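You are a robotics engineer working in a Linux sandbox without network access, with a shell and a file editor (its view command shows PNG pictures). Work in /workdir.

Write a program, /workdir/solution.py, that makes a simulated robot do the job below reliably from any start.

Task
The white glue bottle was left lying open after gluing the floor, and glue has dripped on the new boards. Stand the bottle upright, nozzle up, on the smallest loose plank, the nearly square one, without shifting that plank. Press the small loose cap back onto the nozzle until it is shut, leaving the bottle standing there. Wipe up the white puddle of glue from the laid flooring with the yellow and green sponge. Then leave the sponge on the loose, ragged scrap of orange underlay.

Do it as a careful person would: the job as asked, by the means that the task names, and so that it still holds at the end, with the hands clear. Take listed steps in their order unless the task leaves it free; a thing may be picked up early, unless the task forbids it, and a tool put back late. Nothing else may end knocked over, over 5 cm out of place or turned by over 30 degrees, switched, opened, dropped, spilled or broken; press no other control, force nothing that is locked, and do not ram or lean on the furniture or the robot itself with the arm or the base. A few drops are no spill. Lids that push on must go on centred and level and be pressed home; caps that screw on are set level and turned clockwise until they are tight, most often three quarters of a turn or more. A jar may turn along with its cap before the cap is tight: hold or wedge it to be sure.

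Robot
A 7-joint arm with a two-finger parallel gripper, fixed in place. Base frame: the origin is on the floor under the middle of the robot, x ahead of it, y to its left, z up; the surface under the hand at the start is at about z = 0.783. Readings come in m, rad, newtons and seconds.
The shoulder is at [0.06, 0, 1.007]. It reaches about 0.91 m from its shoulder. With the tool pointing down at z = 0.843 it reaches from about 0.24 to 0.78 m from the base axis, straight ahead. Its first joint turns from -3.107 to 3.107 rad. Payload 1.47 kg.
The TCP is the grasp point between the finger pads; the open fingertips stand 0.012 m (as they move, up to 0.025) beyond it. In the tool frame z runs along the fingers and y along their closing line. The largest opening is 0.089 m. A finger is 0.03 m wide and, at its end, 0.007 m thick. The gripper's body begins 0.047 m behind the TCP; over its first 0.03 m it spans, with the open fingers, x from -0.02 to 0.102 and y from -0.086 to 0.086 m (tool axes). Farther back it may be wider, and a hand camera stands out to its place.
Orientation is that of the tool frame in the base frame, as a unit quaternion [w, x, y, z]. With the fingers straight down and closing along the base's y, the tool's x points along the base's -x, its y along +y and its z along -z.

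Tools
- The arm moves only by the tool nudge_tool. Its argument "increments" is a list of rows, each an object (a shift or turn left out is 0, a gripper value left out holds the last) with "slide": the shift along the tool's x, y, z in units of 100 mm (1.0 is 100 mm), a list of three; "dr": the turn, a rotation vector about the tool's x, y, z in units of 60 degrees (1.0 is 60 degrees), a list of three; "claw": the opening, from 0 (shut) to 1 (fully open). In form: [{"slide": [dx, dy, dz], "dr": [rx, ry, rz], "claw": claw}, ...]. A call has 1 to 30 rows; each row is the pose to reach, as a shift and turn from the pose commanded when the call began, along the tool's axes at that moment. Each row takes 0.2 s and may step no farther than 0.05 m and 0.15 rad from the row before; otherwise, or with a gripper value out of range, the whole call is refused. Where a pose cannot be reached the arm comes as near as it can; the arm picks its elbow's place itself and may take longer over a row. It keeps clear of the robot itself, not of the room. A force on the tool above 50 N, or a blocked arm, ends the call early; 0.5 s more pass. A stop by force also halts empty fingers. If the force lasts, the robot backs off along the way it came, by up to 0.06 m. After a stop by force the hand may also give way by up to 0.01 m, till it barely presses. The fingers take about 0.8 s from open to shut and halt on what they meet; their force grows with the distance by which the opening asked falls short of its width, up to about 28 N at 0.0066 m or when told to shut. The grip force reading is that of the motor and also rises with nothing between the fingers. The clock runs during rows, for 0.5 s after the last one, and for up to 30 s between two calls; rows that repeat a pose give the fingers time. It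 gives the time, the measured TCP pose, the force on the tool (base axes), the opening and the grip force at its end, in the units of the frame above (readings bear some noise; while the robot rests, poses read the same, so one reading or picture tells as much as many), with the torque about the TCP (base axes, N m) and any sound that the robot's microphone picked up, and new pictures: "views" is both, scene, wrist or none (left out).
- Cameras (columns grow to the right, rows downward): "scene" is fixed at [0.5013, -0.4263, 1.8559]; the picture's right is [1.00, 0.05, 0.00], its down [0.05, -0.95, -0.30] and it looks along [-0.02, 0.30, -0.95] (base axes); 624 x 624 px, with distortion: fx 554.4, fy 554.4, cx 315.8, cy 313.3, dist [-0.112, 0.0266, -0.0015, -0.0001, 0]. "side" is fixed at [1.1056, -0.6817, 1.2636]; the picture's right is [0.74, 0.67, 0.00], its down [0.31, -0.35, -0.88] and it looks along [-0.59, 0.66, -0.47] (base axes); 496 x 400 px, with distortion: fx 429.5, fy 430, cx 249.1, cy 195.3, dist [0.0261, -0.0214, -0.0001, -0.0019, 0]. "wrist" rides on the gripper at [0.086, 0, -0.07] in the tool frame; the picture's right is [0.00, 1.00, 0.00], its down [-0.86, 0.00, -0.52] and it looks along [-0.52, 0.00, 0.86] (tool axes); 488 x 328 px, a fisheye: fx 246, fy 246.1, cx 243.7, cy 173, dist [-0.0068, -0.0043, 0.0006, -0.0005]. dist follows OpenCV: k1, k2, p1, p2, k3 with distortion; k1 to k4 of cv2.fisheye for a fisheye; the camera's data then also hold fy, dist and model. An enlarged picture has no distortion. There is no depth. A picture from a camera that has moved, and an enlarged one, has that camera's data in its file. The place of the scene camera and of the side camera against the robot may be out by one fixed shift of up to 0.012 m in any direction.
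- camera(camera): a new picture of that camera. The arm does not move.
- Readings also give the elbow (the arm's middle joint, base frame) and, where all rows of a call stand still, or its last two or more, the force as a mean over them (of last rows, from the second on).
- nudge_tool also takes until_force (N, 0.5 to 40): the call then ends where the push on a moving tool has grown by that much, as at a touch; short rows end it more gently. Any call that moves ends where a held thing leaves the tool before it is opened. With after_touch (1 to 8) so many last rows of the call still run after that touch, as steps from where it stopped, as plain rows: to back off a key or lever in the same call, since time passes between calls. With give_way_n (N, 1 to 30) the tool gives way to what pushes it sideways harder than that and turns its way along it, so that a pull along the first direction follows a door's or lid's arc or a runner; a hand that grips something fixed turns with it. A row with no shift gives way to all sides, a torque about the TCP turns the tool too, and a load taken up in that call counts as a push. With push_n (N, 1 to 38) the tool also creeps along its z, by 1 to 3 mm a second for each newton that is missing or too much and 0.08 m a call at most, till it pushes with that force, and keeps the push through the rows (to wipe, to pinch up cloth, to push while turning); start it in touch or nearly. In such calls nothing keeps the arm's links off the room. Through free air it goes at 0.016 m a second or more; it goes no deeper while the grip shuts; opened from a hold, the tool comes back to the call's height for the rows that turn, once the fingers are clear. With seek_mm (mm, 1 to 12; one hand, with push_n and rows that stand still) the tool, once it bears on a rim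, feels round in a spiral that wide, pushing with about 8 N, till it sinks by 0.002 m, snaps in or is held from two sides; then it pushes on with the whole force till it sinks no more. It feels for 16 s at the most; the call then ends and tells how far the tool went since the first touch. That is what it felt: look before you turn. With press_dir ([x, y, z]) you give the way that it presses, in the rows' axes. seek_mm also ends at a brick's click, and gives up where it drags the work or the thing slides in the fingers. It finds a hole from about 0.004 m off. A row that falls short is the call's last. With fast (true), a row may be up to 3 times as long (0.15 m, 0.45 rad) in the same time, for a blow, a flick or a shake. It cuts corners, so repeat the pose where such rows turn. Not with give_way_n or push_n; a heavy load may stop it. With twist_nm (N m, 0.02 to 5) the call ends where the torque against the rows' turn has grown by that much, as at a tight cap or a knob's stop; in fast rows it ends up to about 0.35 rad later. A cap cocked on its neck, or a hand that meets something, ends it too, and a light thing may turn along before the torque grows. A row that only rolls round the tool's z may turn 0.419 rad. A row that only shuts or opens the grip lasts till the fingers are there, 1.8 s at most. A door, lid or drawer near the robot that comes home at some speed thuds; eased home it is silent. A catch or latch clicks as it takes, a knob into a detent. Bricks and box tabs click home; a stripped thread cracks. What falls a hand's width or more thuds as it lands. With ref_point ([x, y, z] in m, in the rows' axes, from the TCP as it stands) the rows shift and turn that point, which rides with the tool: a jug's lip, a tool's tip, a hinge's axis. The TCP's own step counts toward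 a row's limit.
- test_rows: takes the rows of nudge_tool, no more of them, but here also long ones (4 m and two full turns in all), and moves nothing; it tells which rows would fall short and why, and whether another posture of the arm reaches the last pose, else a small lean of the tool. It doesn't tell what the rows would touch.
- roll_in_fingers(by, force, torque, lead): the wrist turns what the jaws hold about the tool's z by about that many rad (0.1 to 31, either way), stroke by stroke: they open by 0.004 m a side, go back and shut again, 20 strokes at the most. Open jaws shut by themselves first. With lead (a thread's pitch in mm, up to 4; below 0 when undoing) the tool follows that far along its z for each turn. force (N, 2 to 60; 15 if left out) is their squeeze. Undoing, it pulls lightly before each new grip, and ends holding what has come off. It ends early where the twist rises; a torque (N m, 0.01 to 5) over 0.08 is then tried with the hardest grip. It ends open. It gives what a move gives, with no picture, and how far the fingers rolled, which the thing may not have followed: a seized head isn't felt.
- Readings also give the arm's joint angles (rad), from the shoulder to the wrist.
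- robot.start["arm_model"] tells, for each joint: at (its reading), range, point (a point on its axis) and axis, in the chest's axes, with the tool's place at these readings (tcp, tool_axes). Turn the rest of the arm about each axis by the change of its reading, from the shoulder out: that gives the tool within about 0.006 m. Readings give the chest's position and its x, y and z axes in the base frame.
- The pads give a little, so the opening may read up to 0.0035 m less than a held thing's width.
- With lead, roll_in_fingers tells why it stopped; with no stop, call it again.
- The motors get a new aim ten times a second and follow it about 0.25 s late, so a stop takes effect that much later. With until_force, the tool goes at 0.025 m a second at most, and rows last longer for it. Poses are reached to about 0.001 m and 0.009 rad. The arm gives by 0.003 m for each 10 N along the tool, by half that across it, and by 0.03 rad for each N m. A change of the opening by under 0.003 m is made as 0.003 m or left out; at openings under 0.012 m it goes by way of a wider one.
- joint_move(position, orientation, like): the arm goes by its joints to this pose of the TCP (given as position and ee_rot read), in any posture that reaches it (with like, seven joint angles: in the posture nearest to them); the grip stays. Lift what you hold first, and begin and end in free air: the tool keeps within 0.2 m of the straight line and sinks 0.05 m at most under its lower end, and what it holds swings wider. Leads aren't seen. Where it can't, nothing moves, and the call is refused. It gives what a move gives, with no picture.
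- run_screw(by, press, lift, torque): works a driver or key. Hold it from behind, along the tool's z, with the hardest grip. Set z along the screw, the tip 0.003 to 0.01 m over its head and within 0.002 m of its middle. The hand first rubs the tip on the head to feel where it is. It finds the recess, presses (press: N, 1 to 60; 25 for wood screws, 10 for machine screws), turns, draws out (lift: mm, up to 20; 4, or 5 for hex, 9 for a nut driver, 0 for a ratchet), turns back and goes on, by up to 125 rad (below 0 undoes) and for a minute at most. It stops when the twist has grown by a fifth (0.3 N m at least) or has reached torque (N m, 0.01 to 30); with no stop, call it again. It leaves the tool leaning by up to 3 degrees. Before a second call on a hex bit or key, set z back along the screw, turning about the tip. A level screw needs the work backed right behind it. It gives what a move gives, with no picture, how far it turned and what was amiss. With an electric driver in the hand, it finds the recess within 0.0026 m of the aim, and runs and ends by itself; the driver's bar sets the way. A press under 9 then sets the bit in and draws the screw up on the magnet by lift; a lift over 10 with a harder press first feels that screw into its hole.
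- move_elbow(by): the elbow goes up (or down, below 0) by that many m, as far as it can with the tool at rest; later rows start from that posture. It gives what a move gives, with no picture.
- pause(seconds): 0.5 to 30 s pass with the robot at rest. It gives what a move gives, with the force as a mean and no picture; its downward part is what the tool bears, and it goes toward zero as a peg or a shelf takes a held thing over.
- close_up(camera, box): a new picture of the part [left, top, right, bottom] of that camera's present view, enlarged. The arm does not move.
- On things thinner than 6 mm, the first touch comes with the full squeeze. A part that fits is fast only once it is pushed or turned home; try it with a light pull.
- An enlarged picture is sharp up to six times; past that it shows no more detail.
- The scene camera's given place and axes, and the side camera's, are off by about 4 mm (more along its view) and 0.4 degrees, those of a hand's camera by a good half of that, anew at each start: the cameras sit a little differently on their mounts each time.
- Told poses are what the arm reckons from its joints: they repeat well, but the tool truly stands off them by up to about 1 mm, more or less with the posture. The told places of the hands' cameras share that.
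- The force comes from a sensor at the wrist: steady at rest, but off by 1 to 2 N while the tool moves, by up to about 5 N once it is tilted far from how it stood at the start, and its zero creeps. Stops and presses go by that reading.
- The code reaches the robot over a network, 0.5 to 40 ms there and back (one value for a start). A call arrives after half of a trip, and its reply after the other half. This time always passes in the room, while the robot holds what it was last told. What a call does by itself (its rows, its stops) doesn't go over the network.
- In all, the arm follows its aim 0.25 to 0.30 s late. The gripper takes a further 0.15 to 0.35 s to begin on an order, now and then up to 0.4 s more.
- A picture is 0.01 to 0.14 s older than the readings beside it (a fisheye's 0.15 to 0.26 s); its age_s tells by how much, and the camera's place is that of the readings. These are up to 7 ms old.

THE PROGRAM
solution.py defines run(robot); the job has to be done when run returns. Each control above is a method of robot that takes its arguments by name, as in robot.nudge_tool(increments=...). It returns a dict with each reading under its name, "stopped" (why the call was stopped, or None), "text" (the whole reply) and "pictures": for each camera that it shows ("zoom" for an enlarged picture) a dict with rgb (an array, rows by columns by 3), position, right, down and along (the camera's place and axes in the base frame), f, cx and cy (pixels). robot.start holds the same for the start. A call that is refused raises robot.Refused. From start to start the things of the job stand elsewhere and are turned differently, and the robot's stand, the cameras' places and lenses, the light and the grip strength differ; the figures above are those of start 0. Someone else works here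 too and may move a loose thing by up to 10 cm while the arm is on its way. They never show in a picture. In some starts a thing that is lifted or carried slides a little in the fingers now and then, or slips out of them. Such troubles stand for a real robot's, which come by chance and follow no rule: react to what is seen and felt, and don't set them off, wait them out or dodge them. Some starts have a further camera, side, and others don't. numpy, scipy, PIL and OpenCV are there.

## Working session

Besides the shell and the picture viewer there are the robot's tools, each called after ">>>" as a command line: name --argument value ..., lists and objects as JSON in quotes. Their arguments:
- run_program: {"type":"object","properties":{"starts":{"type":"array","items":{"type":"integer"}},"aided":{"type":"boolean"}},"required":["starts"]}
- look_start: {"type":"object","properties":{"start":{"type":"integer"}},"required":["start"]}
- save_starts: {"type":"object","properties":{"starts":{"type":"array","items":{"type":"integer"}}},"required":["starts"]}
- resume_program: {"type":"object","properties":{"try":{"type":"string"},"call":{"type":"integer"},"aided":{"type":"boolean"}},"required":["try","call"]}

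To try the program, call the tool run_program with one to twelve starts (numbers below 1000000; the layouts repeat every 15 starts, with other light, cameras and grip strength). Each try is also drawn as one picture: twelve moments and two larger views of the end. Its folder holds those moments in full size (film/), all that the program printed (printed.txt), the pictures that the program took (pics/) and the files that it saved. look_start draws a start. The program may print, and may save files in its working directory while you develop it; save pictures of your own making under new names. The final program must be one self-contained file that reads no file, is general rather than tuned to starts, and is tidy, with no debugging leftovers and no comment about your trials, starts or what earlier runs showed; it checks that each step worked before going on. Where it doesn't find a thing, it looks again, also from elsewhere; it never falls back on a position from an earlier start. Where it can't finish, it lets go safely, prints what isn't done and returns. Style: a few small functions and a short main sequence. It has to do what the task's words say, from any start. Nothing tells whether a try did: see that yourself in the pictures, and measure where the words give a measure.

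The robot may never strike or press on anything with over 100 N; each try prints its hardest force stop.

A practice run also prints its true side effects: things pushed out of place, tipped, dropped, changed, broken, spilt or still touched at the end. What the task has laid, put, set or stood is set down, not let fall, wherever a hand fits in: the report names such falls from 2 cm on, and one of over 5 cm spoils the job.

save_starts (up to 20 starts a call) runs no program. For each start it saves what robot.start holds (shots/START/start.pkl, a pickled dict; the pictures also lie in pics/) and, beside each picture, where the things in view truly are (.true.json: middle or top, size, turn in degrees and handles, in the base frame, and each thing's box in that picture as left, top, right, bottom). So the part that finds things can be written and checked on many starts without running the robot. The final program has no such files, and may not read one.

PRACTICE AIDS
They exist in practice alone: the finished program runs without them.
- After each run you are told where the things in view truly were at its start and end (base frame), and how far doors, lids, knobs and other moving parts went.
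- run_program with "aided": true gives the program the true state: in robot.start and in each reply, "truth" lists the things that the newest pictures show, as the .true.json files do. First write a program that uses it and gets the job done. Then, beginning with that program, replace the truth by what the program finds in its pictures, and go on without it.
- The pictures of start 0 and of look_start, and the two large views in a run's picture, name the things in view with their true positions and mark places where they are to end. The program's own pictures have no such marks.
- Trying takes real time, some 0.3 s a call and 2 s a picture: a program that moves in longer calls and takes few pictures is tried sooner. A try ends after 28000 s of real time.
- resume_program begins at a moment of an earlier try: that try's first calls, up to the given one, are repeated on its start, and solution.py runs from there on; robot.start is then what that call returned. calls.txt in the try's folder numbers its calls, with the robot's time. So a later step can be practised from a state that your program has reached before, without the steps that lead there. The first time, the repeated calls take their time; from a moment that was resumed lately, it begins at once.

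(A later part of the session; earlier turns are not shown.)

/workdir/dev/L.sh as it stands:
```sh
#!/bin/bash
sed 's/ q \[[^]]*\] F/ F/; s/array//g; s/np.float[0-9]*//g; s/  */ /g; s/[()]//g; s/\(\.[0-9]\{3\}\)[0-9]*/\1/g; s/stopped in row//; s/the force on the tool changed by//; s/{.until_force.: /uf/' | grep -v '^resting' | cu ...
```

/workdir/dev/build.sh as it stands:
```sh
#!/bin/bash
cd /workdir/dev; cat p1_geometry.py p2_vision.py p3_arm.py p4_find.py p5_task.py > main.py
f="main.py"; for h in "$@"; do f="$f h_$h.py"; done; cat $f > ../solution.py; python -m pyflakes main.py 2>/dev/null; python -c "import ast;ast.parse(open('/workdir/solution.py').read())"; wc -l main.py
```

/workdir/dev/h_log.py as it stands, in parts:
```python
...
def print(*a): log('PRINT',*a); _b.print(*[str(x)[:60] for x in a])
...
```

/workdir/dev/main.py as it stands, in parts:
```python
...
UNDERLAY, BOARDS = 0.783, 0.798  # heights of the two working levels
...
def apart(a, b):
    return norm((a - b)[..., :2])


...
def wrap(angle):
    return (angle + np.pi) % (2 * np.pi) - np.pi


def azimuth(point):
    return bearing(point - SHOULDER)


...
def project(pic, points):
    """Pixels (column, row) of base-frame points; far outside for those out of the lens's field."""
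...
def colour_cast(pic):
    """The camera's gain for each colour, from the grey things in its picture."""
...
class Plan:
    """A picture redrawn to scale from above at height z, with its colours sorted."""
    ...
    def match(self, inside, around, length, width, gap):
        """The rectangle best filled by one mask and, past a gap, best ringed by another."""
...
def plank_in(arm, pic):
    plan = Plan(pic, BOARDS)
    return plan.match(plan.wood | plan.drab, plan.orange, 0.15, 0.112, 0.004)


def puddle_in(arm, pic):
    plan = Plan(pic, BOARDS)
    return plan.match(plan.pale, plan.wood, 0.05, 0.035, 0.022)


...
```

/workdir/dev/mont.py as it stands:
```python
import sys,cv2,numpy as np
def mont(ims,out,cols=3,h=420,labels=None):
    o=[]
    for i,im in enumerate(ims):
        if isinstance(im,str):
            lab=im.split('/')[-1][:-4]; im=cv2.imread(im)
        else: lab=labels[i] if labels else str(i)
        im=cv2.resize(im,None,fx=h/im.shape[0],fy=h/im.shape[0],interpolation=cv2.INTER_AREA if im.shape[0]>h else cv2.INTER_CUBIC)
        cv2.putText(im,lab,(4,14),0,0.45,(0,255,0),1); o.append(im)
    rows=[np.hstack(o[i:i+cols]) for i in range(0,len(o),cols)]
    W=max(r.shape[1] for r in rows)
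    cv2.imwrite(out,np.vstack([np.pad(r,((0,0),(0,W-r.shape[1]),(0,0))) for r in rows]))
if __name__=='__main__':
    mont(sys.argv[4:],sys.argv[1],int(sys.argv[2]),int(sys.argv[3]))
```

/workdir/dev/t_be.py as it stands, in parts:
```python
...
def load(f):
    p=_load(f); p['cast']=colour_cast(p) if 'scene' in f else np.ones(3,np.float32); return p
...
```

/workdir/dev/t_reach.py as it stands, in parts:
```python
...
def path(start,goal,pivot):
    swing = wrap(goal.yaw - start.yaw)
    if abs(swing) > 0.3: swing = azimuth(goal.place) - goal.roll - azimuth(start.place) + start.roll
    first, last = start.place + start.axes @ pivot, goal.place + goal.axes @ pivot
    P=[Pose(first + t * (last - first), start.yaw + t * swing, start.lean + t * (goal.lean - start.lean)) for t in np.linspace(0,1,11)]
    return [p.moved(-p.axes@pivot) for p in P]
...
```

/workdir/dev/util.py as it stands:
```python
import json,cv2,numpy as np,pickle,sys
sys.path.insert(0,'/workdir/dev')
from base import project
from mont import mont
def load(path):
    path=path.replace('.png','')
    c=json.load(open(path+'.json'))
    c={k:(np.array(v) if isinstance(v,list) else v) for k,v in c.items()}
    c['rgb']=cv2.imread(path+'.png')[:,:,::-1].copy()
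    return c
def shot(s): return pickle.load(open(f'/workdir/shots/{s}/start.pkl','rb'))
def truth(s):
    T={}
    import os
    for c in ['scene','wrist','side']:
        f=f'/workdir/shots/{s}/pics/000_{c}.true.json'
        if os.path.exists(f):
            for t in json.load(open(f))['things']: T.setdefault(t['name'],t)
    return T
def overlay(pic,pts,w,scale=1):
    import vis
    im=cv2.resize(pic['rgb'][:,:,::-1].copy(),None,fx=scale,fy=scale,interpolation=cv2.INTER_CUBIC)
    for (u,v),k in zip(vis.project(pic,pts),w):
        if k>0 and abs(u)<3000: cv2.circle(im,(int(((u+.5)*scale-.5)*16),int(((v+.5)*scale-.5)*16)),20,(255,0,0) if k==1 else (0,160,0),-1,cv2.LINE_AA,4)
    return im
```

```bash
cd /workdir; cat runs/040_start118/log.txt | dev/L.sh 150 | grep -B9 -A7 "slid down"; for s in 109 118 194 196 2014 2015 2019 2020 1002 1008 116 175; do echo -n "$s: "; grep cap_on runs/040_start$s/log.txt | tail -1 | dev/L.sh 150; done; for s in 118 2015 1002 1008; do echo == $s; cat runs/040_start$s/log.txt | dev/L.sh 150 | grep -B3 "lost their"; done
```

```text
 63 nudge 108.4 [0.635, 0.059, 0.846] F [-0.6, -1.3, -5.1] 0.059 27.8 
 64 nudge 113.4 [0.534, -0.014, 0.972] F [-1.3, 1.9, -3.1] 0.060 27.9 
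bottle_in_hand [196s] 0.41, [ 0.099, -0.000, 0.079], [-0.825, 0.004, -0.564] err [ -0.8 -11.6 57. ] tilt 14
 66 nudge 114.8 [0.535, -0.009, 0.968] F [-0.9, 1.9, 0.0] 0.060 28.5 uf3}  3:  
 67 nudge 115.5 [0.534, -0.008, 0.968] F [-0.9, 2.1, 1.1] 0.060 27.9 
 68 nudge 116.5 [0.534, -0.008, 0.968] F [-0.4, 1.5, -1.4] 0.060 27.6 uf4}  2:  
 69 nudge 117.8 [0.534, -0.008, 0.968] F [-0.7, 1.2, 1.3] 0.088 0.0 
 70 nudge 119.2 [0.542, -0.099, 1.009] F [-0.3, 1.8, 1.5] 0.088 0.1 
 71 nudge 119.9 [0.542, -0.099, 1.009] F [-0.6, 1.9, 1.6] 0.088 0.0 
PRINT Looking again: the bottle slid down in the fingers
 72 nudge 120.7 [0.542, -0.099, 1.009] F [-0.7, 1.8, 1.6] 0.088 0.1 
 73 nudge 122.0 [0.550, -0.190, 1.051] F [-0.6, 1.3, 1.3] 0.088 0.0 
 74 nudge 122.8 [0.550, -0.190, 1.050] F [-0.5, 1.3, 1.5] 0.088 0.1 
 75 nudge 124.0 [0.522, -0.180, 1.130] F [-0.4, 1.8, 1.3] 0.088 0.0 
 76 nudge 124.7 [0.513, -0.176, 1.129] F [-0.5, 1.3, 1.6] 0.088 0.0 
 77 nudge 127.9 [0.513, -0.175, 1.129] F [-0.5, -0.3, 0.3] 0.088 0.0 
 78 joint 130.0 [0.115, -0.324, 1.130] F [-0.3, -0.3, 0.2] 0.088 0.0 
109: cap_on [470s] 0.65, [0.379, 0.139, 1.014], [0., 0., 1.] err [-0.6 -0.1 0. ] tilt 0
118: cap_on [590s] 0.59, [0.378, 0.040, 1.014], [0., 0., 1.] err [-1.4 -0.8 0.1] tilt 0
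194: cap_on [532s] 0.63, [0.429, 0.039, 1.014], [0., 0., 1.] err [-1.4 -0.2 0.4] tilt 0
196: cap_on [392s] 0.62, [0.378, 0.139, 1.014 ], [0., 0., 1.] err [-1.1 -0.4 -0.5] tilt 0
2014: cap_on [474s] 0.65, [0.384, 0.137, 1.015], [0., 0., 1.] err [-0.6 -0.7 0.6] tilt 0
2015: cap_on [493s] 0.62, [0.329, 0.241, 1.015], [0., 0., 1.] err [-0.8 -0.3 0.6] tilt 0
2019: cap_on [496s] 0.6, [0.375, 0.383, 1.013], [0., 0., 1.] err [-0.4 -2.3 -0.6] tilt 0
2020: cap_on [367s] 0.63, [0.328, 0.087, 1.015], [0., 0., 1.] err [-1.3 -0.9 0.6] tilt 0
1002: cap_on [527s] 0.62, [0.375, 0.042, 1.014], [0., 0., 1.] err [-1.8 0.6 -0.2] tilt 0
1008: cap_on [491s] 0.64, [0.328, 0.088, 1.014], [0., 0., 1.] err [-1.1 -1.3 -0.1] tilt 0
116: cap_on [450s] 0.62, [0.327, 0.039, 1.014], [0., 0., 1.] err [-1.1 -0.7 -0.3] tilt 0
175: cap_on [476s] 0.64, [0.331, 0.087, 1.014], [0., 0., 1.] err [-1.2 -0.9 0.2] tilt 0
== 118
 132 nudge 197.0 [0.536, 0.036, 0.942] F [-0.8, 1.3, -2.8] 0.060 27.7 uf3} 
 134 nudge 198.8 [0.536, 0.035, 0.971] F [-0.9, 1.4, -3.2] 0.060 27.6 uf3} 
 135 nudge 199.9 [0.531, 0.036, 0.972] F [-1.0, 1.4, 1.2] 0.060 0.0 uf3}  3:  
PRINT Looking again: the fingers lost their hold
== 2015
 61 nudge 110.1 [0.603, 0.237, 0.813] F [-0.1, 0.8, -0.2] 0.088 0.0 uf5} 
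 62 nudge 112.0 [0.603, 0.237, 0.814] F [-1.4, 0.3, 1.3] 0.059 28.0 
 63 nudge 113.5 [0.604, 0.238, 0.849] F [0.4, 1.7, 0.3] 0.054 13.9 
PRINT Looking again: the fingers lost their hold
== 1002
 29 nudge 50.9 [0.719, 0.069, 0.810] F [-1.9, 0.3, 0.1] 0.059 19.5 
 30 nudge 52.2 [0.719, 0.069, 0.845] F [0.1, 0.6, -5.0] 0.059 19.9 
 31 nudge 54.7 [0.607, 0.052, 0.853] F [2.8, 1.4, 8.3] 0.046 18.5 
PRINT Looking again: the fingers lost their hold
--
 62 nudge 107.7 [0.643, 0.094, 0.813] F [-0.5, 0.3, -0.7] 0.060 19.7 
 63 nudge 109.0 [0.643, 0.094, 0.848] F [0.5, 0.7, -5.4] 0.060 19.2 
 64 nudge 110.9 [0.621, 0.102, 0.889] F [0.3, 0.6, -0.6] 0.0 17.1  5: the held thing left the tool; th 
PRINT Looking again: the fingers lost their hold
== 1008
 29 nudge 50.2 [0.670, 0.118, 0.810] F [-0.9, 0.0, 0.0] 0.059 27.9 
 30 nudge 51.6 [0.670, 0.119, 0.844] F [0.1, 0.2, -4.5] 0.059 28.6 
 31 nudge 54.3 [0.554, 0.106, 0.849] F [1.8, 0.0, 6.0] 0.052 26.6 
PRINT Looking again: the fingers lost their hold
--
 116 nudge 185.2 [0.528, -0.05, 0.818] F [0.2, -0.1, 0.2] 0.014 27.9 
 117 nudge 186.6 [0.529, -0.049, 0.849] F [0.0, 0.0, -0.1] 0.014 28.1 
 118 nudge 189.7 [0.527, -0.048, 1.129] F [0.3, 0.0, 0.0] 0.0 22.6  10: the held thing left the tool; t {'heard': 'thud'}
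PRINT Looking again: the fingers lost their hold
```

```bash
cd /workdir/dev; ./build.sh; cmp main.py ../solution.py && awk 'length>120' ../solution.py; cp ../solution.py keep_041.py
```

```text
1090 main.py
```

>>> run_program --starts '[3024,3025,3026,3027,3028,3029,3030,3031,3032,3033,3034,3035]' --aided false

```text
start 3024: the program ran to its end; ended at 947 s after 649 calls; force stops 0; side effects: none; picture: runs/041_start3024/film.png
truly, at the start (base frame, m): floor glue bottle middle [0.75, 0.428, 0.813], turned -73.0 degrees; short plank middle [0.378, 0.387, 0.79], turned 0.0 degrees; sponge middle [0.361, 0.233, 0.814]; underlay scrap middle [0.772, -0.169, 0.799], turned -161.0 degrees; nozzle cap middle [0.58, 0.25, 0.796], turned -90.0 degrees
truly, at the end (base frame, m): floor glue bottle middle [0.382, 0.398, 0.917], turned -128.0 degrees; short plank middle [0.378, 0.388, 0.79], turned 0.0 degrees; sponge middle [0.797, -0.163, 0.817]; underlay scrap middle [0.772, -0.169, 0.799], turned -161.0 degrees; nozzle cap middle [0.382, 0.398, 1.028], turned -64.0 degrees
Looking again: the plank is not where it was seen
Looking again: the plank is not where it was seen
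Looking again: the plank is not where it was seen
Looking again: the plank is not where it was seen
Looking again: the plank is not where it was seen
Looking again: the plank is not where it was seen
Looking again: the plank is not where it was seen
Looking again: the plank is not where it was seen
The job is done.

start 3025: the program ran to its end; ended at 429 s after 267 calls; force stops 0; side effects: none; picture: runs/041_start3025/film.png
truly, at the start (base frame, m): floor glue bottle middle [0.7, 0.128, 0.813], turned -73.0 degrees; short plank middle [0.328, 0.087, 0.79], turned 0.0 degrees; sponge middle [0.251, -0.057, 0.814]; underlay scrap middle [0.621, -0.417, 0.799], turned 175.0 degrees
truly, at the end (base frame, m): floor glue bottle middle [0.331, 0.085, 0.917], turned -158.0 degrees; short plank middle [0.328, 0.087, 0.79], turned 0.0 degrees; sponge middle [0.638, -0.42, 0.817]; underlay scrap middle [0.621, -0.417, 0.799], turned 175.0 degrees; nozzle cap middle [0.331, 0.085, 1.028], turned -66.0 degrees
The job is done.

start 3026: the program ran to its end; ended at 409 s after 259 calls; force stops 0; side effects: none; picture: runs/041_start3026/film.png
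truly, at the start (base frame, m): floor glue bottle middle [0.7, 0.078, 0.813], turned -73.0 degrees; short plank middle [0.328, 0.037, 0.79], turned 0.0 degrees; sponge middle [0.337, -0.115, 0.814]; underlay scrap middle [0.571, -0.579, 0.799], turned -101.0 degrees; nozzle cap middle [0.53, -0.1, 0.796], turned -90.0 degrees
truly, at the end (base frame, m): floor glue bottle middle [0.326, 0.041, 0.917], turned 25.0 degrees; short plank middle [0.328, 0.037, 0.79], turned 0.0 degrees; sponge middle [0.573, -0.563, 0.817]; underlay scrap middle [0.57, -0.578, 0.799], turned -101.0 degrees; nozzle cap middle [0.326, 0.041, 1.028], turned -68.0 degrees
The job is done.

start 3027: the program ran to its end; ended at 392 s after 244 calls; force stops 0; side effects: none; picture: runs/041_start3027/film.png
truly, at the start (base frame, m): floor glue bottle middle [0.75, 0.078, 0.813], turned -73.0 degrees; short plank middle [0.378, 0.037, 0.79], turned 0.0 degrees; sponge middle [0.335, -0.092, 0.814]; underlay scrap middle [0.607, -0.456, 0.799], turned -6.0 degrees; full plank middle [0.705, 0.292, 0.82], turned -82.0 degrees; full plank middle [0.701, 0.283, 0.805], turned -83.0 degrees; full plank middle [0.697, 0.274, 0.79], turned -84.0 degrees; nozzle cap middle [0.58, -0.1, 0.796], turned -90.0 degrees
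truly, at the end (base frame, m): floor glue bottle middle [0.379, 0.041, 0.917], turned 22.0 degrees; short plank middle [0.378, 0.037, 0.79], turned 0.0 degrees; sponge middle [0.595, -0.459, 0.817]; underlay scrap middle [0.608, -0.456, 0.799], turned -6.0 degrees; nozzle cap middle [0.379, 0.041, 1.028], turned -69.0 degrees
The job is done.

start 3028: the program ran to its end; ended at 467 s after 292 calls; force stops 0; side effects: none; picture: runs/041_start3028/film.png
truly, at the start (base frame, m): floor glue bottle middle [0.75, 0.078, 0.813], turned -73.0 degrees; short plank middle [0.378, 0.037, 0.79], turned 0.0 degrees; sponge middle [0.38, -0.146, 0.814]; underlay scrap middle [0.663, -0.438, 0.799], turned 173.0 degrees; nozzle cap middle [0.58, -0.1, 0.796], turned -90.0 degrees
truly, at the end (base frame, m): floor glue bottle middle [0.379, 0.04, 0.917], turned 22.0 degrees; short plank middle [0.378, 0.037, 0.79], turned 0.0 degrees; sponge middle [0.686, -0.445, 0.817]; underlay scrap middle [0.661, -0.438, 0.799], turned 173.0 degrees; nozzle cap middle [0.379, 0.04, 1.028], turned -71.0 degrees
The job is done.

start 3029: the program ran to its end; ended at 426 s after 264 calls; force stops 0; side effects: none; picture: runs/041_start3029/film.png
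truly, at the start (base frame, m): floor glue bottle middle [0.8, 0.078, 0.813], turned -73.0 degrees; short plank middle [0.428, 0.037, 0.79], turned 0.0 degrees; sponge middle [0.342, -0.304, 0.814]; underlay scrap middle [0.667, -0.448, 0.799], turned 9.0 degrees; nozzle cap middle [0.63, -0.1, 0.796], turned -90.0 degrees
truly, at the end (base frame, m): floor glue bottle middle [0.431, 0.041, 0.917], turned 20.0 degrees; short plank middle [0.428, 0.037, 0.79], turned 0.0 degrees; sponge middle [0.654, -0.452, 0.817]; underlay scrap middle [0.668, -0.449, 0.799], turned 9.0 degrees; nozzle cap middle [0.431, 0.041, 1.028], turned -72.0 degrees
The job is done.

start 3030: the program ran to its end; ended at 401 s after 255 calls; force stops 0; side effects: none; picture: runs/041_start3030/film.png
truly, at the start (base frame, m): floor glue bottle middle [0.7, 0.178, 0.813], turned -73.0 degrees; short plank middle [0.328, 0.137, 0.79], turned 0.0 degrees; sponge middle [0.258, -0.026, 0.814]; underlay scrap middle [0.645, -0.337, 0.799], turned -2.0 degrees; nozzle cap middle [0.53, 0.0, 0.796], turned -90.0 degrees
truly, at the end (base frame, m): floor glue bottle middle [0.331, 0.138, 0.917], turned -149.0 degrees; short plank middle [0.328, 0.137, 0.79], turned 0.0 degrees; sponge middle [0.632, -0.34, 0.817]; underlay scrap middle [0.646, -0.337, 0.799], turned -2.0 degrees; nozzle cap middle [0.331, 0.138, 1.028], turned -63.0 degrees
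The job is done.

start 3031: the program ran to its end; ended at 429 s after 264 calls; force stops 0; side effects: none; picture: runs/041_start3031/film.png
truly, at the start (base frame, m): floor glue bottle middle [0.75, 0.178, 0.813], turned -73.0 degrees; short plank middle [0.378, 0.137, 0.79], turned 0.0 degrees; sponge middle [0.383, -0.022, 0.814]; underlay scrap middle [0.605, -0.461, 0.799], turned 61.0 degrees; nozzle cap middle [0.58, 0.0, 0.796], turned -90.0 degrees
truly, at the end (base frame, m): floor glue bottle middle [0.382, 0.135, 0.917], turned -153.0 degrees; short plank middle [0.378, 0.137, 0.79], turned 0.0 degrees; sponge middle [0.601, -0.477, 0.817]; underlay scrap middle [0.605, -0.461, 0.799], turned 61.0 degrees; nozzle cap middle [0.382, 0.135, 1.028], turned -68.0 degrees
The job is done.

start 3032: the program ran to its end; ended at 449 s after 284 calls; force stops 0; side effects: none; picture: runs/041_start3032/film.png
truly, at the start (base frame, m): floor glue bottle middle [0.75, 0.128, 0.813], turned -73.0 degrees; short plank middle [0.378, 0.087, 0.79], turned 0.0 degrees; sponge middle [0.403, -0.135, 0.814]; underlay scrap middle [0.706, -0.488, 0.799], turned -46.0 degrees; nozzle cap middle [0.58, -0.05, 0.796], turned -90.0 degrees
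truly, at the end (base frame, m): floor glue bottle middle [0.382, 0.087, 0.917], turned -160.0 degrees; short plank middle [0.378, 0.087, 0.79], turned 0.0 degrees; sponge middle [0.698, -0.482, 0.817]; underlay scrap middle [0.706, -0.488, 0.799], turned -46.0 degrees; nozzle cap middle [0.382, 0.087, 1.028], turned -69.0 degrees
The job is done.

start 3033: the program ran to its end; ended at 580 s after 398 calls; force stops 0; side effects: none; picture: runs/041_start3033/film.png
truly, at the start (base frame, m): floor glue bottle middle [0.7, 0.128, 0.813], turned -73.0 degrees; short plank middle [0.328, 0.087, 0.79], turned 0.0 degrees; sponge middle [0.347, -0.067, 0.814]; underlay scrap middle [0.559, -0.489, 0.799], turned -107.0 degrees; nozzle cap middle [0.53, -0.05, 0.796], turned -90.0 degrees
truly, at the end (base frame, m): floor glue bottle middle [0.332, 0.09, 0.917], turned -159.0 degrees; short plank middle [0.328, 0.088, 0.79], turned 0.0 degrees; sponge middle [0.561, -0.473, 0.817]; underlay scrap middle [0.558, -0.488, 0.799], turned -107.0 degrees; nozzle cap middle [0.332, 0.09, 1.028], turned -50.0 degrees
Looking again: the fingers lost their hold
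Looking again: the fingers lost their hold
Looking again: the fingers lost their hold
The job is done.

start 3034: the program ran to its end; ended at 433 s after 270 calls; force stops 0; side effects: none; picture: runs/041_start3034/film.png
truly, at the start (base frame, m): floor glue bottle middle [0.75, 0.178, 0.813], turned -73.0 degrees; short plank middle [0.378, 0.137, 0.79], turned 0.0 degrees; sponge middle [0.332, -0.01, 0.814]; underlay scrap middle [0.704, -0.385, 0.799], turned -25.0 degrees; nozzle cap middle [0.58, 0.0, 0.796], turned -90.0 degrees
truly, at the end (base frame, m): floor glue bottle middle [0.38, 0.139, 0.917], turned -152.0 degrees; short plank middle [0.378, 0.137, 0.79], turned 0.0 degrees; sponge middle [0.692, -0.38, 0.817]; underlay scrap middle [0.704, -0.385, 0.799], turned -25.0 degrees; nozzle cap middle [0.38, 0.139, 1.028], turned -66.0 degrees
The job is done.

start 3035: the program ran to its end; ended at 431 s after 270 calls; force stops 0; side effects: none; picture: runs/041_start3035/film.png
truly, at the start (base frame, m): floor glue bottle middle [0.7, 0.278, 0.813], turned -73.0 degrees; short plank middle [0.328, 0.237, 0.79], turned 0.0 degrees; sponge middle [0.274, 0.077, 0.814]; underlay scrap middle [0.641, -0.357, 0.799], turned -130.0 degrees; nozzle cap middle [0.53, 0.1, 0.796], turned -90.0 degrees
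truly, at the end (base frame, m): floor glue bottle middle [0.333, 0.238, 0.917], turned -135.0 degrees; short plank middle [0.328, 0.237, 0.79], turned 0.0 degrees; sponge middle [0.65, -0.346, 0.817]; underlay scrap middle [0.641, -0.357, 0.799], turned -130.0 degrees; nozzle cap middle [0.333, 0.238, 1.028], turned -62.0 degrees
The job is done.
```

```bash
cd /workdir; cat > dev/t_pl.py <<'E'
import sys,glob; sys.path.insert(0,'/workdir/dev')
from util import load as _load,mont
exec(open('/workdir/dev/main.py').read())
np.set_printoptions(precision=3,suppress=True,linewidth=200)
num=lambda f:int(f.split('/')[-1].split('_')[0])
d='/workdir/runs/'+sys.argv[1]; spot=np.array(eval(sys.argv[2]))
fs=sorted(glob.glob(d+'/pics/*.png'),key=num); ims=[];labs=[]
casts={c:colour_cast(_load(d+f'/pics/000_{c}.png')) for c in ('scene','wrist')}
print(casts)
for i,f in enumerate(fs):
    if 'scene' in f and 'wrist' in fs[i-1] and i>3:
        w=_load(fs[i-1])
        if w['position'][2]>0.95: continue
        p=_load(f); p['cast']=casts['scene']
        P=Plan(p,BOARDS,spot,0.15,0.001); rgb=cv2.remap(p['rgb'],project(p,P.points),None,cv2.INTER_LINEAR)[:,:,::-1].copy()
        m=rgb.copy(); m[P.orange]=(255,0,0)
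        for im in (rgb,m): cv2.rectangle(im,(115,115),(185,185),(0,255,0),1)
        print(num(f),Plan(p,BOARDS,spot,0.035).orange.mean(),p['position'])
        if len(ims)<6: ims+=[p['rgb'][:,:,::-1].copy(),rgb[::-1].copy(),m[::-1].copy()]
mont(ims,'/workdir/pics/m.png',3,400)
E
python dev/t_pl.py 041_start3024 "(0.378,0.387)"
```

```text
{'scene': array([1.018, 1.   , 1.032], dtype=float32), 'wrist': array([1.011, 1.   , 1.01 ], dtype=float32)}
87 0.0 [ 0.738 -0.     1.957]
103 0.0 [ 0.738 -0.     1.957]
140 0.0 [ 0.738 -0.     1.957]
192 0.0 [ 0.738 -0.     1.957]
239 0.0 [ 0.738 -0.     1.957]
290 0.0 [ 0.738 -0.     1.957]
340 0.0 [ 0.738 -0.     1.957]
390 0.0 [ 0.738 -0.     1.957]
435 0.0 [ 0.738 -0.     1.957]
655 0.0 [ 0.738 -0.     1.957]
```

View /workdir/pics/m.png

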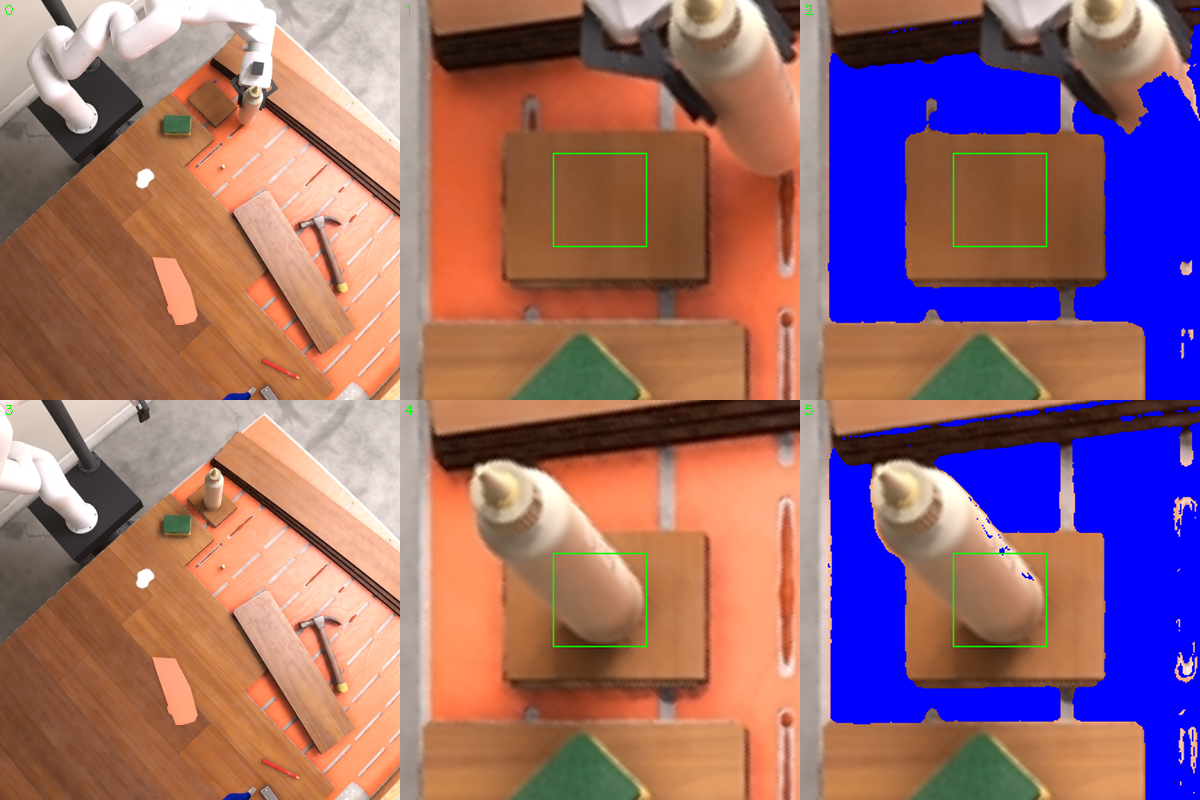

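```bash
cd /workdir; cat > dev/t_pl2.py <<'E'
import sys,glob; sys.path.insert(0,'/workdir/dev')
from util import load as _load,mont
exec(open('/workdir/dev/main.py').read())
np.set_printoptions(precision=3,suppress=True,linewidth=200)
num=lambda f:int(f.split('/')[-1].split('_')[0])
d='/workdir/runs/'+sys.argv[1]
fs=[f for f in sorted(glob.glob(d+'/pics/*.png'),key=num) if int(sys.argv[2])<=num(f)<=int(sys.argv[3])]; ims=[];labs=[]
casts={c:colour_cast(_load(d+f'/pics/000_{c}.png')) for c in ('scene','wrist')}
for f in fs:
    c=f.split('_')[-1][:-4]
    p=_load(f); ims.append(p['rgb'][:,:,::-1].copy()); labs.append(str(num(f)))
    if c=='zoom': continue
    p['cast']=casts[c]; print(num(f),c,p['position'],plank_in(None,p))
mont(ims,'/workdir/pics/m.png',6,280,labs)
E
python dev/t_pl2.py 041_start3024 95 195
```

```text
103 scene [ 0.738 -0.     1.957] Patch(score=np.float32(0.8116327), middle=array([0.925, 0.477, 0.798]), yaw=np.float64(0.16828406031141338))
104 scene [ 0.738 -0.     1.957] Patch(score=np.float32(0.81530535), middle=array([0.926, 0.478, 0.798]), yaw=np.float64(0.1610842952682196))
115 wrist [0.431 0.443 1.212] Patch(score=np.float32(0.80582535), middle=array([0.372, 0.387, 0.798]), yaw=np.float64(0.0))
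116 wrist [0.431 0.443 1.212] Patch(score=np.float32(0.80543876), middle=array([0.372, 0.387, 0.798]), yaw=np.float64(0.0))
123 wrist [0.55  0.27  1.242] Patch(score=np.float32(0.5318565), middle=array([0.8  , 0.248, 0.798]), yaw=np.float64(-0.023759916004636096))
130 wrist [0.534 0.286 0.907] Patch(score=np.float32(0.25498658), middle=array([0.367, 0.398, 0.798]), yaw=np.float64(0.5050265908023328))
138 wrist [0.458 0.339 0.919] Patch(score=np.float32(0.047388785), middle=array([0.353, 0.697, 0.798]), yaw=np.float64(1.5490724729606016))
140 scene [ 0.738 -0.     1.957] Patch(score=np.float32(0.8195421), middle=array([0.925, 0.479, 0.798]), yaw=np.float64(0.1308996938995747))
156 scene [ 0.738 -0.     1.957] Patch(score=np.float32(0.8157399), middle=array([0.926, 0.478, 0.798]), yaw=np.float64(0.14183403343048848))
157 scene [ 0.738 -0.     1.957] Patch(score=np.float32(0.8125967), middle=array([0.926, 0.477, 0.798]), yaw=np.float64(0.17453292519943298))
167 wrist [0.428 0.445 1.214] Patch(score=np.float32(0.81523925), middle=array([0.373, 0.39 , 0.798]), yaw=np.float64(0.0))
168 wrist [0.428 0.445 1.214] Patch(score=np.float32(0.82779914), middle=array([0.372, 0.387, 0.798]), yaw=np.float64(0.0))
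175 wrist [0.55  0.272 1.243] Patch(score=np.float32(0.5284908), middle=array([0.799, 0.246, 0.798]), yaw=np.float64(-0.02489443878758587))
182 wrist [0.534 0.288 0.907] Patch(score=np.float32(0.27477476), middle=array([0.354, 0.399, 0.798]), yaw=np.float64(1.5707963267948966))
189 wrist [0.458 0.34  0.919] Patch(score=np.float32(0.05512573), middle=array([0.342, 0.721, 0.798]), yaw=np.float64(1.2421027668636753))
192 scene [ 0.738 -0.     1.957] Patch(score=np.float32(0.8226755), middle=array([0.925, 0.48 , 0.798]), yaw=np.float64(0.12465082901155515))
```

View /workdir/pics/m.png

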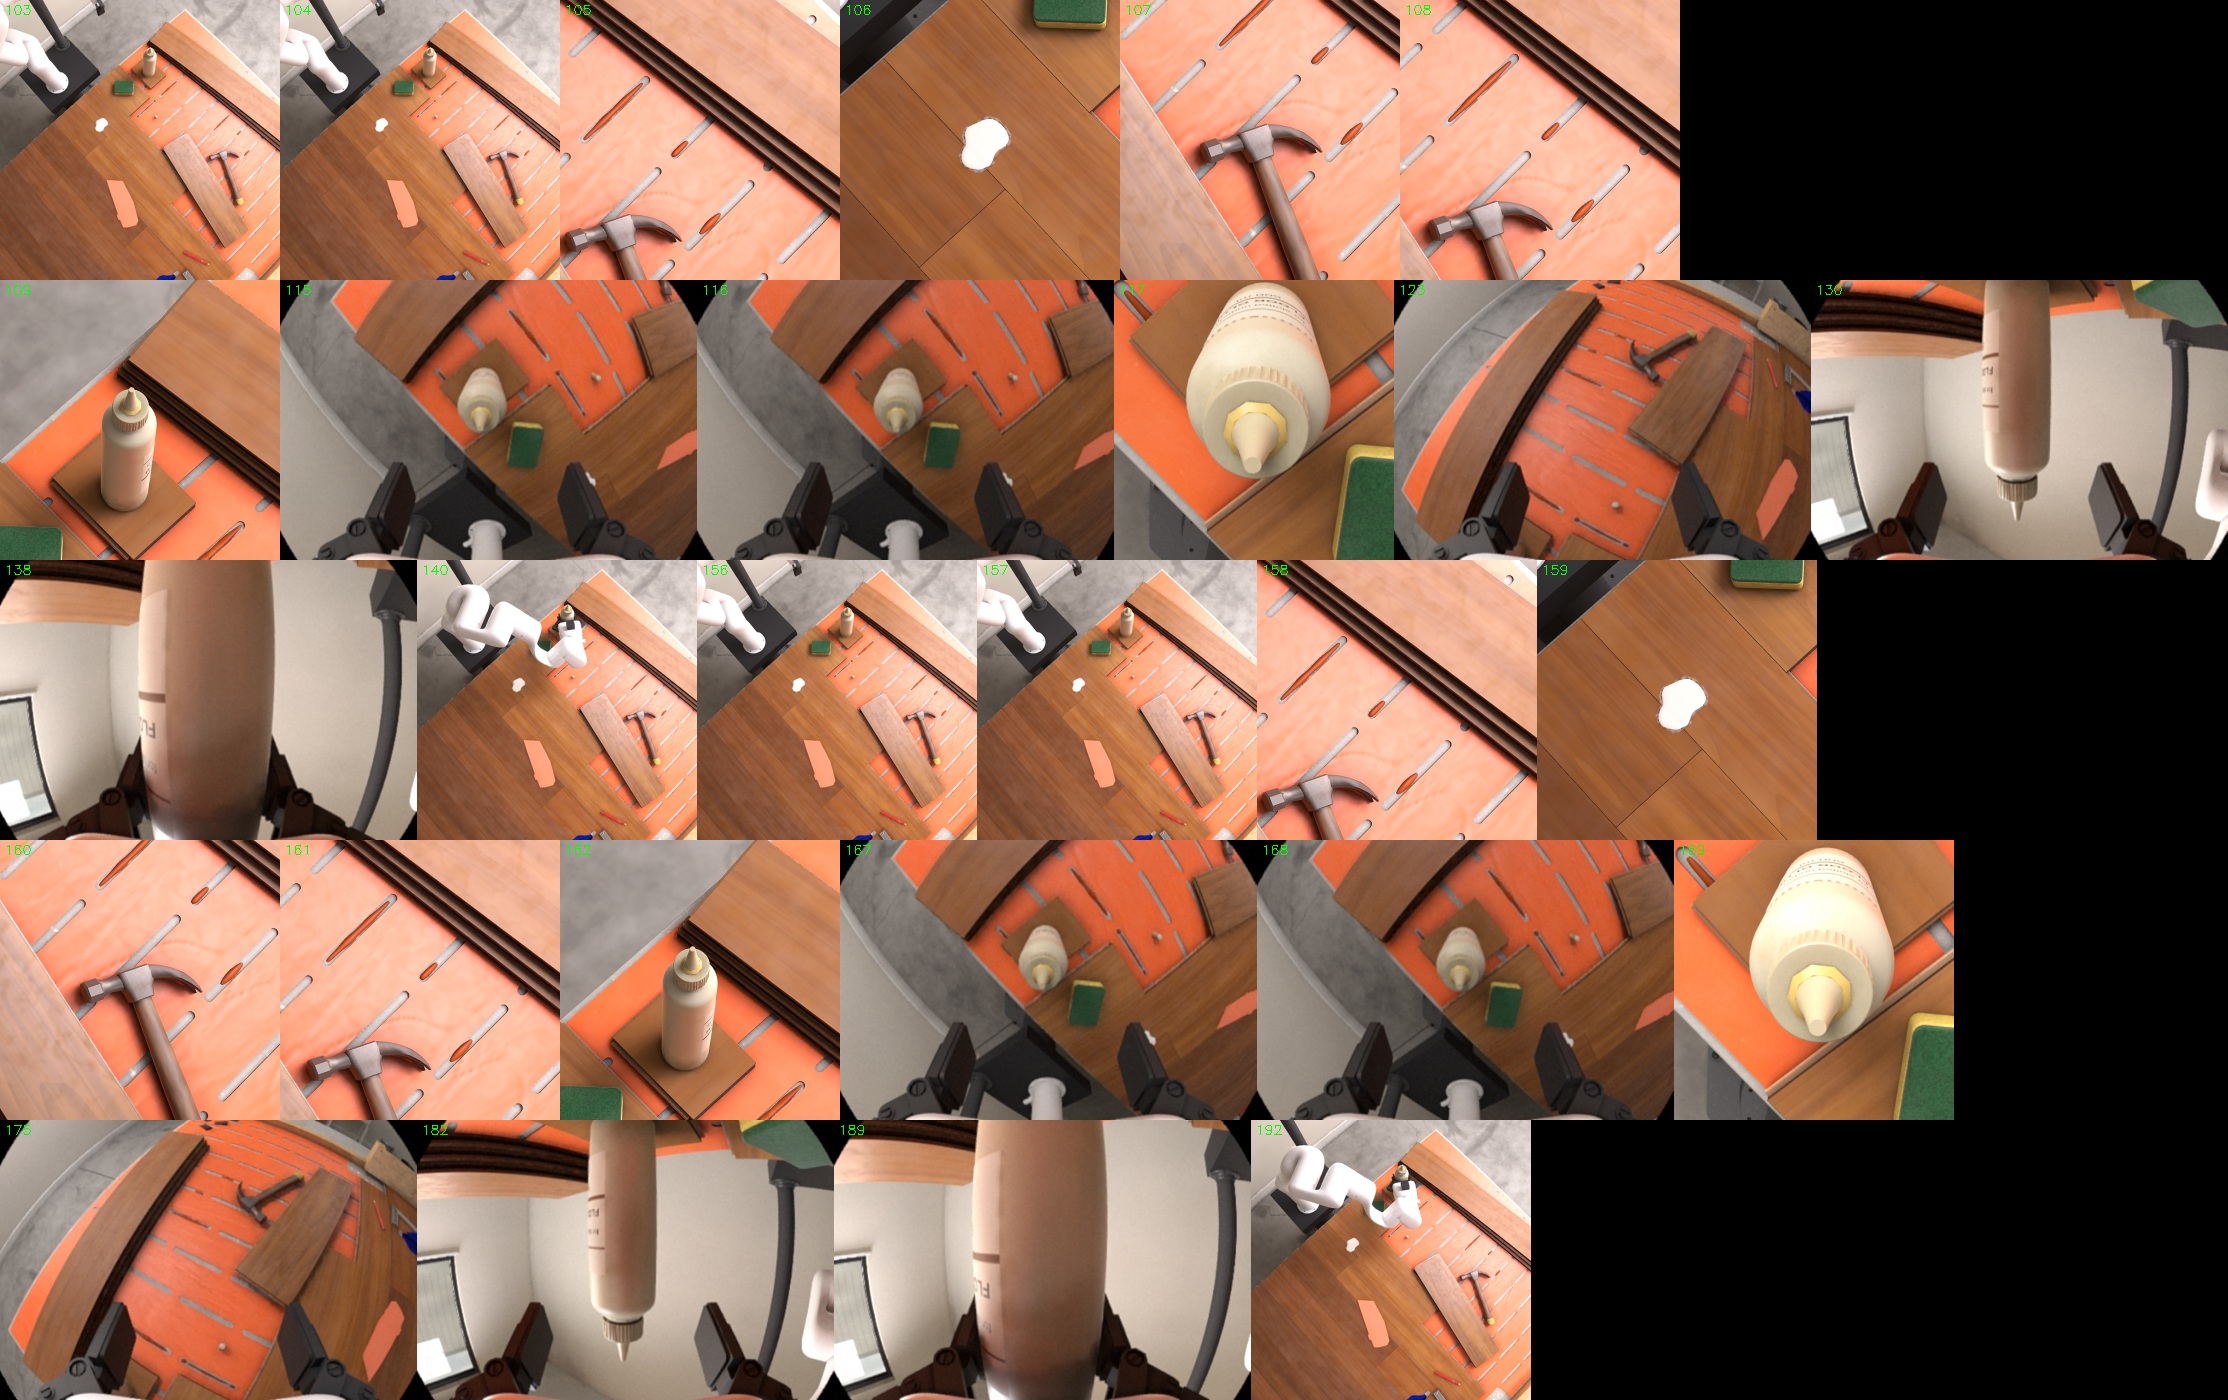

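```bash
cd /workdir; nproc; ls runs | wc -l; ls shots | wc -l; cat > dev/t_pl3.py <<'E'
import sys,glob,pickle,os; sys.path.insert(0,'/workdir/dev')
from util import load as _load,mont,truth
exec(open('/workdir/dev/main.py').read())
from multiprocessing import Pool
cv2.setNumThreads(1)
num=lambda f:int(f.split('/')[-1].split('_')[0])
TR={}
for s in os.listdir('/workdir/shots'):
    for k,v in truth(s).items(): TR.setdefault((int(s)%15,k),np.array(v['centre']))
def variants(p):
    return {'old':p.wood|p.drab,'half':p.wood+0.6*(p.drab&~p.orange),'near':p.wood|(p.drab&ndimage.binary_dilation(ndimage.binary_opening(p.wood,iterations=3),iterations=12))}
def two(p,inside,around,dims,c,r):
    near=apart(p.points,c)<r
    t=p.match(inside*near,around,*dims); f=p.match(inside*~near,around,*dims)
    return round(float(t.score),2),round(float(f.score),2)
def job(d):
    s=int(d.split('start')[-1])%15; out=[]
    fs=sorted(glob.glob(d+'/pics/*.png'),key=num)
    if not os.path.exists(d+'/pics/000_scene.png'): return out
    casts={c:colour_cast(_load(d+f'/pics/000_{c}.png')) for c in ('scene','wrist')}
    S=[f for f in fs if 'scene' in f]
    if len(S)<4: return out
    pl,sc=TR[s,'short plank'],TR[s,'underlay scrap']
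    for f in (S[1],S[-1]):
        pic=_load(f); pic['cast']=casts['scene']; p=Plan(pic,BOARDS)
        for k,m in variants(p).items(): out.append((d[-13:],num(f),'scene','plank',k,*two(p,m,p.orange,(0.15,0.112,0.004),pl,0.13)))
        out.append((d[-13:],num(f),'scene','scrap','old',*two(p,p.orange|p.green,p.wood,(0.2,0.07,0.015),sc,0.17)))
        if f==S[1]:
            c=puddle_in(None,pic).middle; out.append((d[-13:],num(f),'scene','puddle','old',*two(p,p.pale,p.wood,(0.05,0.035,0.022),c,0.07)))
    W=[]
    for f in fs:
        if 'wrist' not in f or num(f)==0: continue
        pic=_load(f); pic['cast']=casts['wrist']
        if pic['position'][2]>1.19: W.append((f,pic))
    def az(pic,c): return abs(wrap(azimuth(pic['position'])-azimuth(c)))
    P=[w for w in W if az(w[1],pl)<0.05 and apart(w[1]['position'],pl)<0.11]
    for f,pic in P[:1]+P[1:][-1:]:
        p=Plan(pic,BOARDS)
        for k,m in variants(p).items(): out.append((d[-13:],num(f),'wrist','plank',k,*two(p,m,p.orange,(0.15,0.112,0.004),pl,0.13)))
    for f,pic in [w for w in W if az(w[1],sc)<0.04][:1]:
        p=Plan(pic,BOARDS); out.append((d[-13:],num(f),'wrist','scrap','old',*two(p,p.orange|p.green,p.wood,(0.2,0.07,0.015),sc,0.17)))
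    return out
ds=[d for d in sorted(glob.glob('/workdir/runs/0*')) if int(d.split('/')[-1][:3]) in (16,17,18,19,20,21,22,23,36,37,41)]
print(len(ds))
with Pool(int(sys.argv[1])) as P: R=sum(P.map(job,ds,1),[])
pickle.dump(R,open('/workdir/dev/pl3.pkl','wb'))
E
timeout 570 python dev/t_pl3.py 2
```

```text
2
241
55
107
```

```bash
cd /workdir; ls -la dev/pl3.pkl; OMP_NUM_THREADS=1 OPENBLAS_NUM_THREADS=1 timeout 3000 python dev/t_pl3.py 2
```

```text
107
Still running in the background as job /tmp/bash_jobs.1000/89b51e9d50a5 (pid 12906).ls: cannot access 'dev/pl3.pkl': No such file or directory
```

```bash
top -bn1 | head -15
```

```text
top - 12:17:15 up 13:15,  0 users,  load average: 2.13, 2.06, 2.30
Tasks: 86 total, 3 running, 83 sleep, 0 d-sleep, 0 stopped, 0 zombie
%Cpu(s): 95.6 us,  2.2 sy,  0.0 ni,  0.0 id,  0.0 wa,  0.0 hi,  0.0 si,  2.2 st 
MiB Mem :   3984.7 total,   2817.3 free,    566.8 used,    884.3 buff/cache     
MiB Swap:      0.0 total,      0.0 free,      0.0 used.   3418.0 avail Mem 

  PID USER      PR  NI    VIRT    RES    SHR S  %CPU  %MEM     TIME+ COMMAND
12913 agent     20   0  431444 132788  19800 R  96.2   3.3  18:49.07 python3.13
12912 agent     20   0  421692 123056  19836 R  91.4   3.0  18:52.92 python3.13
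  440 root      20   0   24524  18836   5548 S   4.8   0.5   9:47.48 python3.13
13251 agent     20   0    8484   5588   3332 R   4.8   0.1   0:00.01 top
    1 root      10 -10   66472  14048   9916 S   0.0   0.3   6:49.02 process_a+
    2 root      20   0       0      0      0 S   0.0   0.0   0:00.02 kthreadd
    3 root      20   0       0      0      0 S   0.0   0.0   0:00.00 pool_work+
    4 root       0 -20       0      0      0 I   0.0   0.0   0:00.00 kworker/R+
```

```bash
cd /workdir; python - <<'E'
import pickle,numpy as np,collections
R=pickle.load(open('dev/pl3.pkl','rb'))
G=collections.defaultdict(list)
for r in R:
    if r[0][-4:] in('2014','2020'): continue
    G[r[2:5]].append(r)
for k,v in sorted(G.items()):
    t=np.array([r[5] for r in v]); f=np.array([r[6] for r in v])
    print(k,len(v),'true',np.percentile(t,[0,2,10,50]).round(2),'false',np.percentile(f,[50,90,98,100]).round(2))
    print('    worst',[(r[0],r[1],r[5],r[6]) for r in sorted(v,key=lambda r:r[5]-r[6])[:5]])
E
```

```text
('scene', 'plank', 'half') 208 true [0.39 0.75 0.78 0.9 ] false [0.52 0.53 0.57 0.64]
    worst [('/016_start115', 368, 0.39, 0.51), ('037_start2015', 333, 0.52, 0.52), ('041_start3032', 323, 0.84, 0.64), ('041_start3035', 306, 0.82, 0.61), ('/022_start158', 163, 0.75, 0.52)]
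('scene', 'plank', 'near') 208 true [0.39 0.79 0.82 0.96] false [0.52 0.53 0.57 0.65]
    worst [('/016_start115', 368, 0.39, 0.51), ('037_start2015', 333, 0.62, 0.53), ('041_start3032', 323, 0.84, 0.65), ('/022_start158', 163, 0.76, 0.53), ('/021_start142', 181, 0.82, 0.58)]
('scene', 'plank', 'old') 208 true [0.39 0.8  0.83 0.96] false [0.53 0.57 0.72 0.81]
    worst [('/016_start115', 368, 0.39, 0.6), ('041_start3024', 694, 0.82, 0.81), ('/023_start171', 260, 0.82, 0.79), ('037_start2015', 333, 0.63, 0.53), ('/017_start116', 356, 0.85, 0.72)]
('scene', 'puddle', 'old') 104 true [1. 1. 1. 1.] false [0.42 0.53 0.58 0.61]
    worst [('/022_start160', 6, 1.0, 0.61), ('041_start3032', 6, 1.0, 0.6), ('/022_start155', 6, 1.0, 0.58), ('/017_start116', 6, 1.0, 0.56), ('041_start3035', 6, 1.0, 0.56)]
('scene', 'scrap', 'old') 208 true [0.42 0.74 0.78 0.9 ] false [0.56 0.59 0.61 0.76]
    worst [('/018_start128', 528, 0.42, 0.53), ('/017_start125', 315, 0.69, 0.59), ('/018_start131', 272, 0.7, 0.58), ('037_start2015', 6, 0.89, 0.76), ('/016_start108', 272, 0.74, 0.6)]
('wrist', 'plank', 'half') 206 true [0.38 0.6  0.64 0.92] false [0.36 0.39 0.44 0.47]
    worst [('/016_start115', 154, 0.38, 0.37), ('041_start3024', 687, 0.67, 0.47), ('/016_start108', 265, 0.6, 0.38), ('037_start2015', 326, 0.62, 0.4), ('/016_start109', 499, 0.6, 0.37)]
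('wrist', 'plank', 'near') 206 true [0.35 0.65 0.67 0.92] false [0.36 0.39 0.44 0.48]
    worst [('/016_start115', 154, 0.35, 0.37), ('037_start2013', 288, 0.57, 0.35), ('/022_start159', 140, 0.55, 0.32), ('037_start2015', 326, 0.66, 0.4), ('/020_start140', 289, 0.66, 0.39)]
('wrist', 'plank', 'old') 206 true [0.49 0.74 0.79 0.92] false [0.37 0.42 0.55 0.56]
    worst [('/016_start115', 154, 0.49, 0.37), ('/022_start159', 140, 0.75, 0.44), ('/022_start159', 64, 0.9, 0.56), ('/016_start108', 265, 0.73, 0.38), ('/016_start109', 499, 0.73, 0.37)]
('wrist', 'scrap', 'old') 76 true [0.87 0.88 0.89 0.91] false [0.5  0.54 0.56 0.59]
    worst [('/023_start173', 316, 0.87, 0.59), ('/017_start115', 182, 0.9, 0.55), ('041_start3026', 191, 0.92, 0.57), ('/023_start170', 253, 0.88, 0.52), ('041_start3025', 193, 0.9, 0.54)]
```

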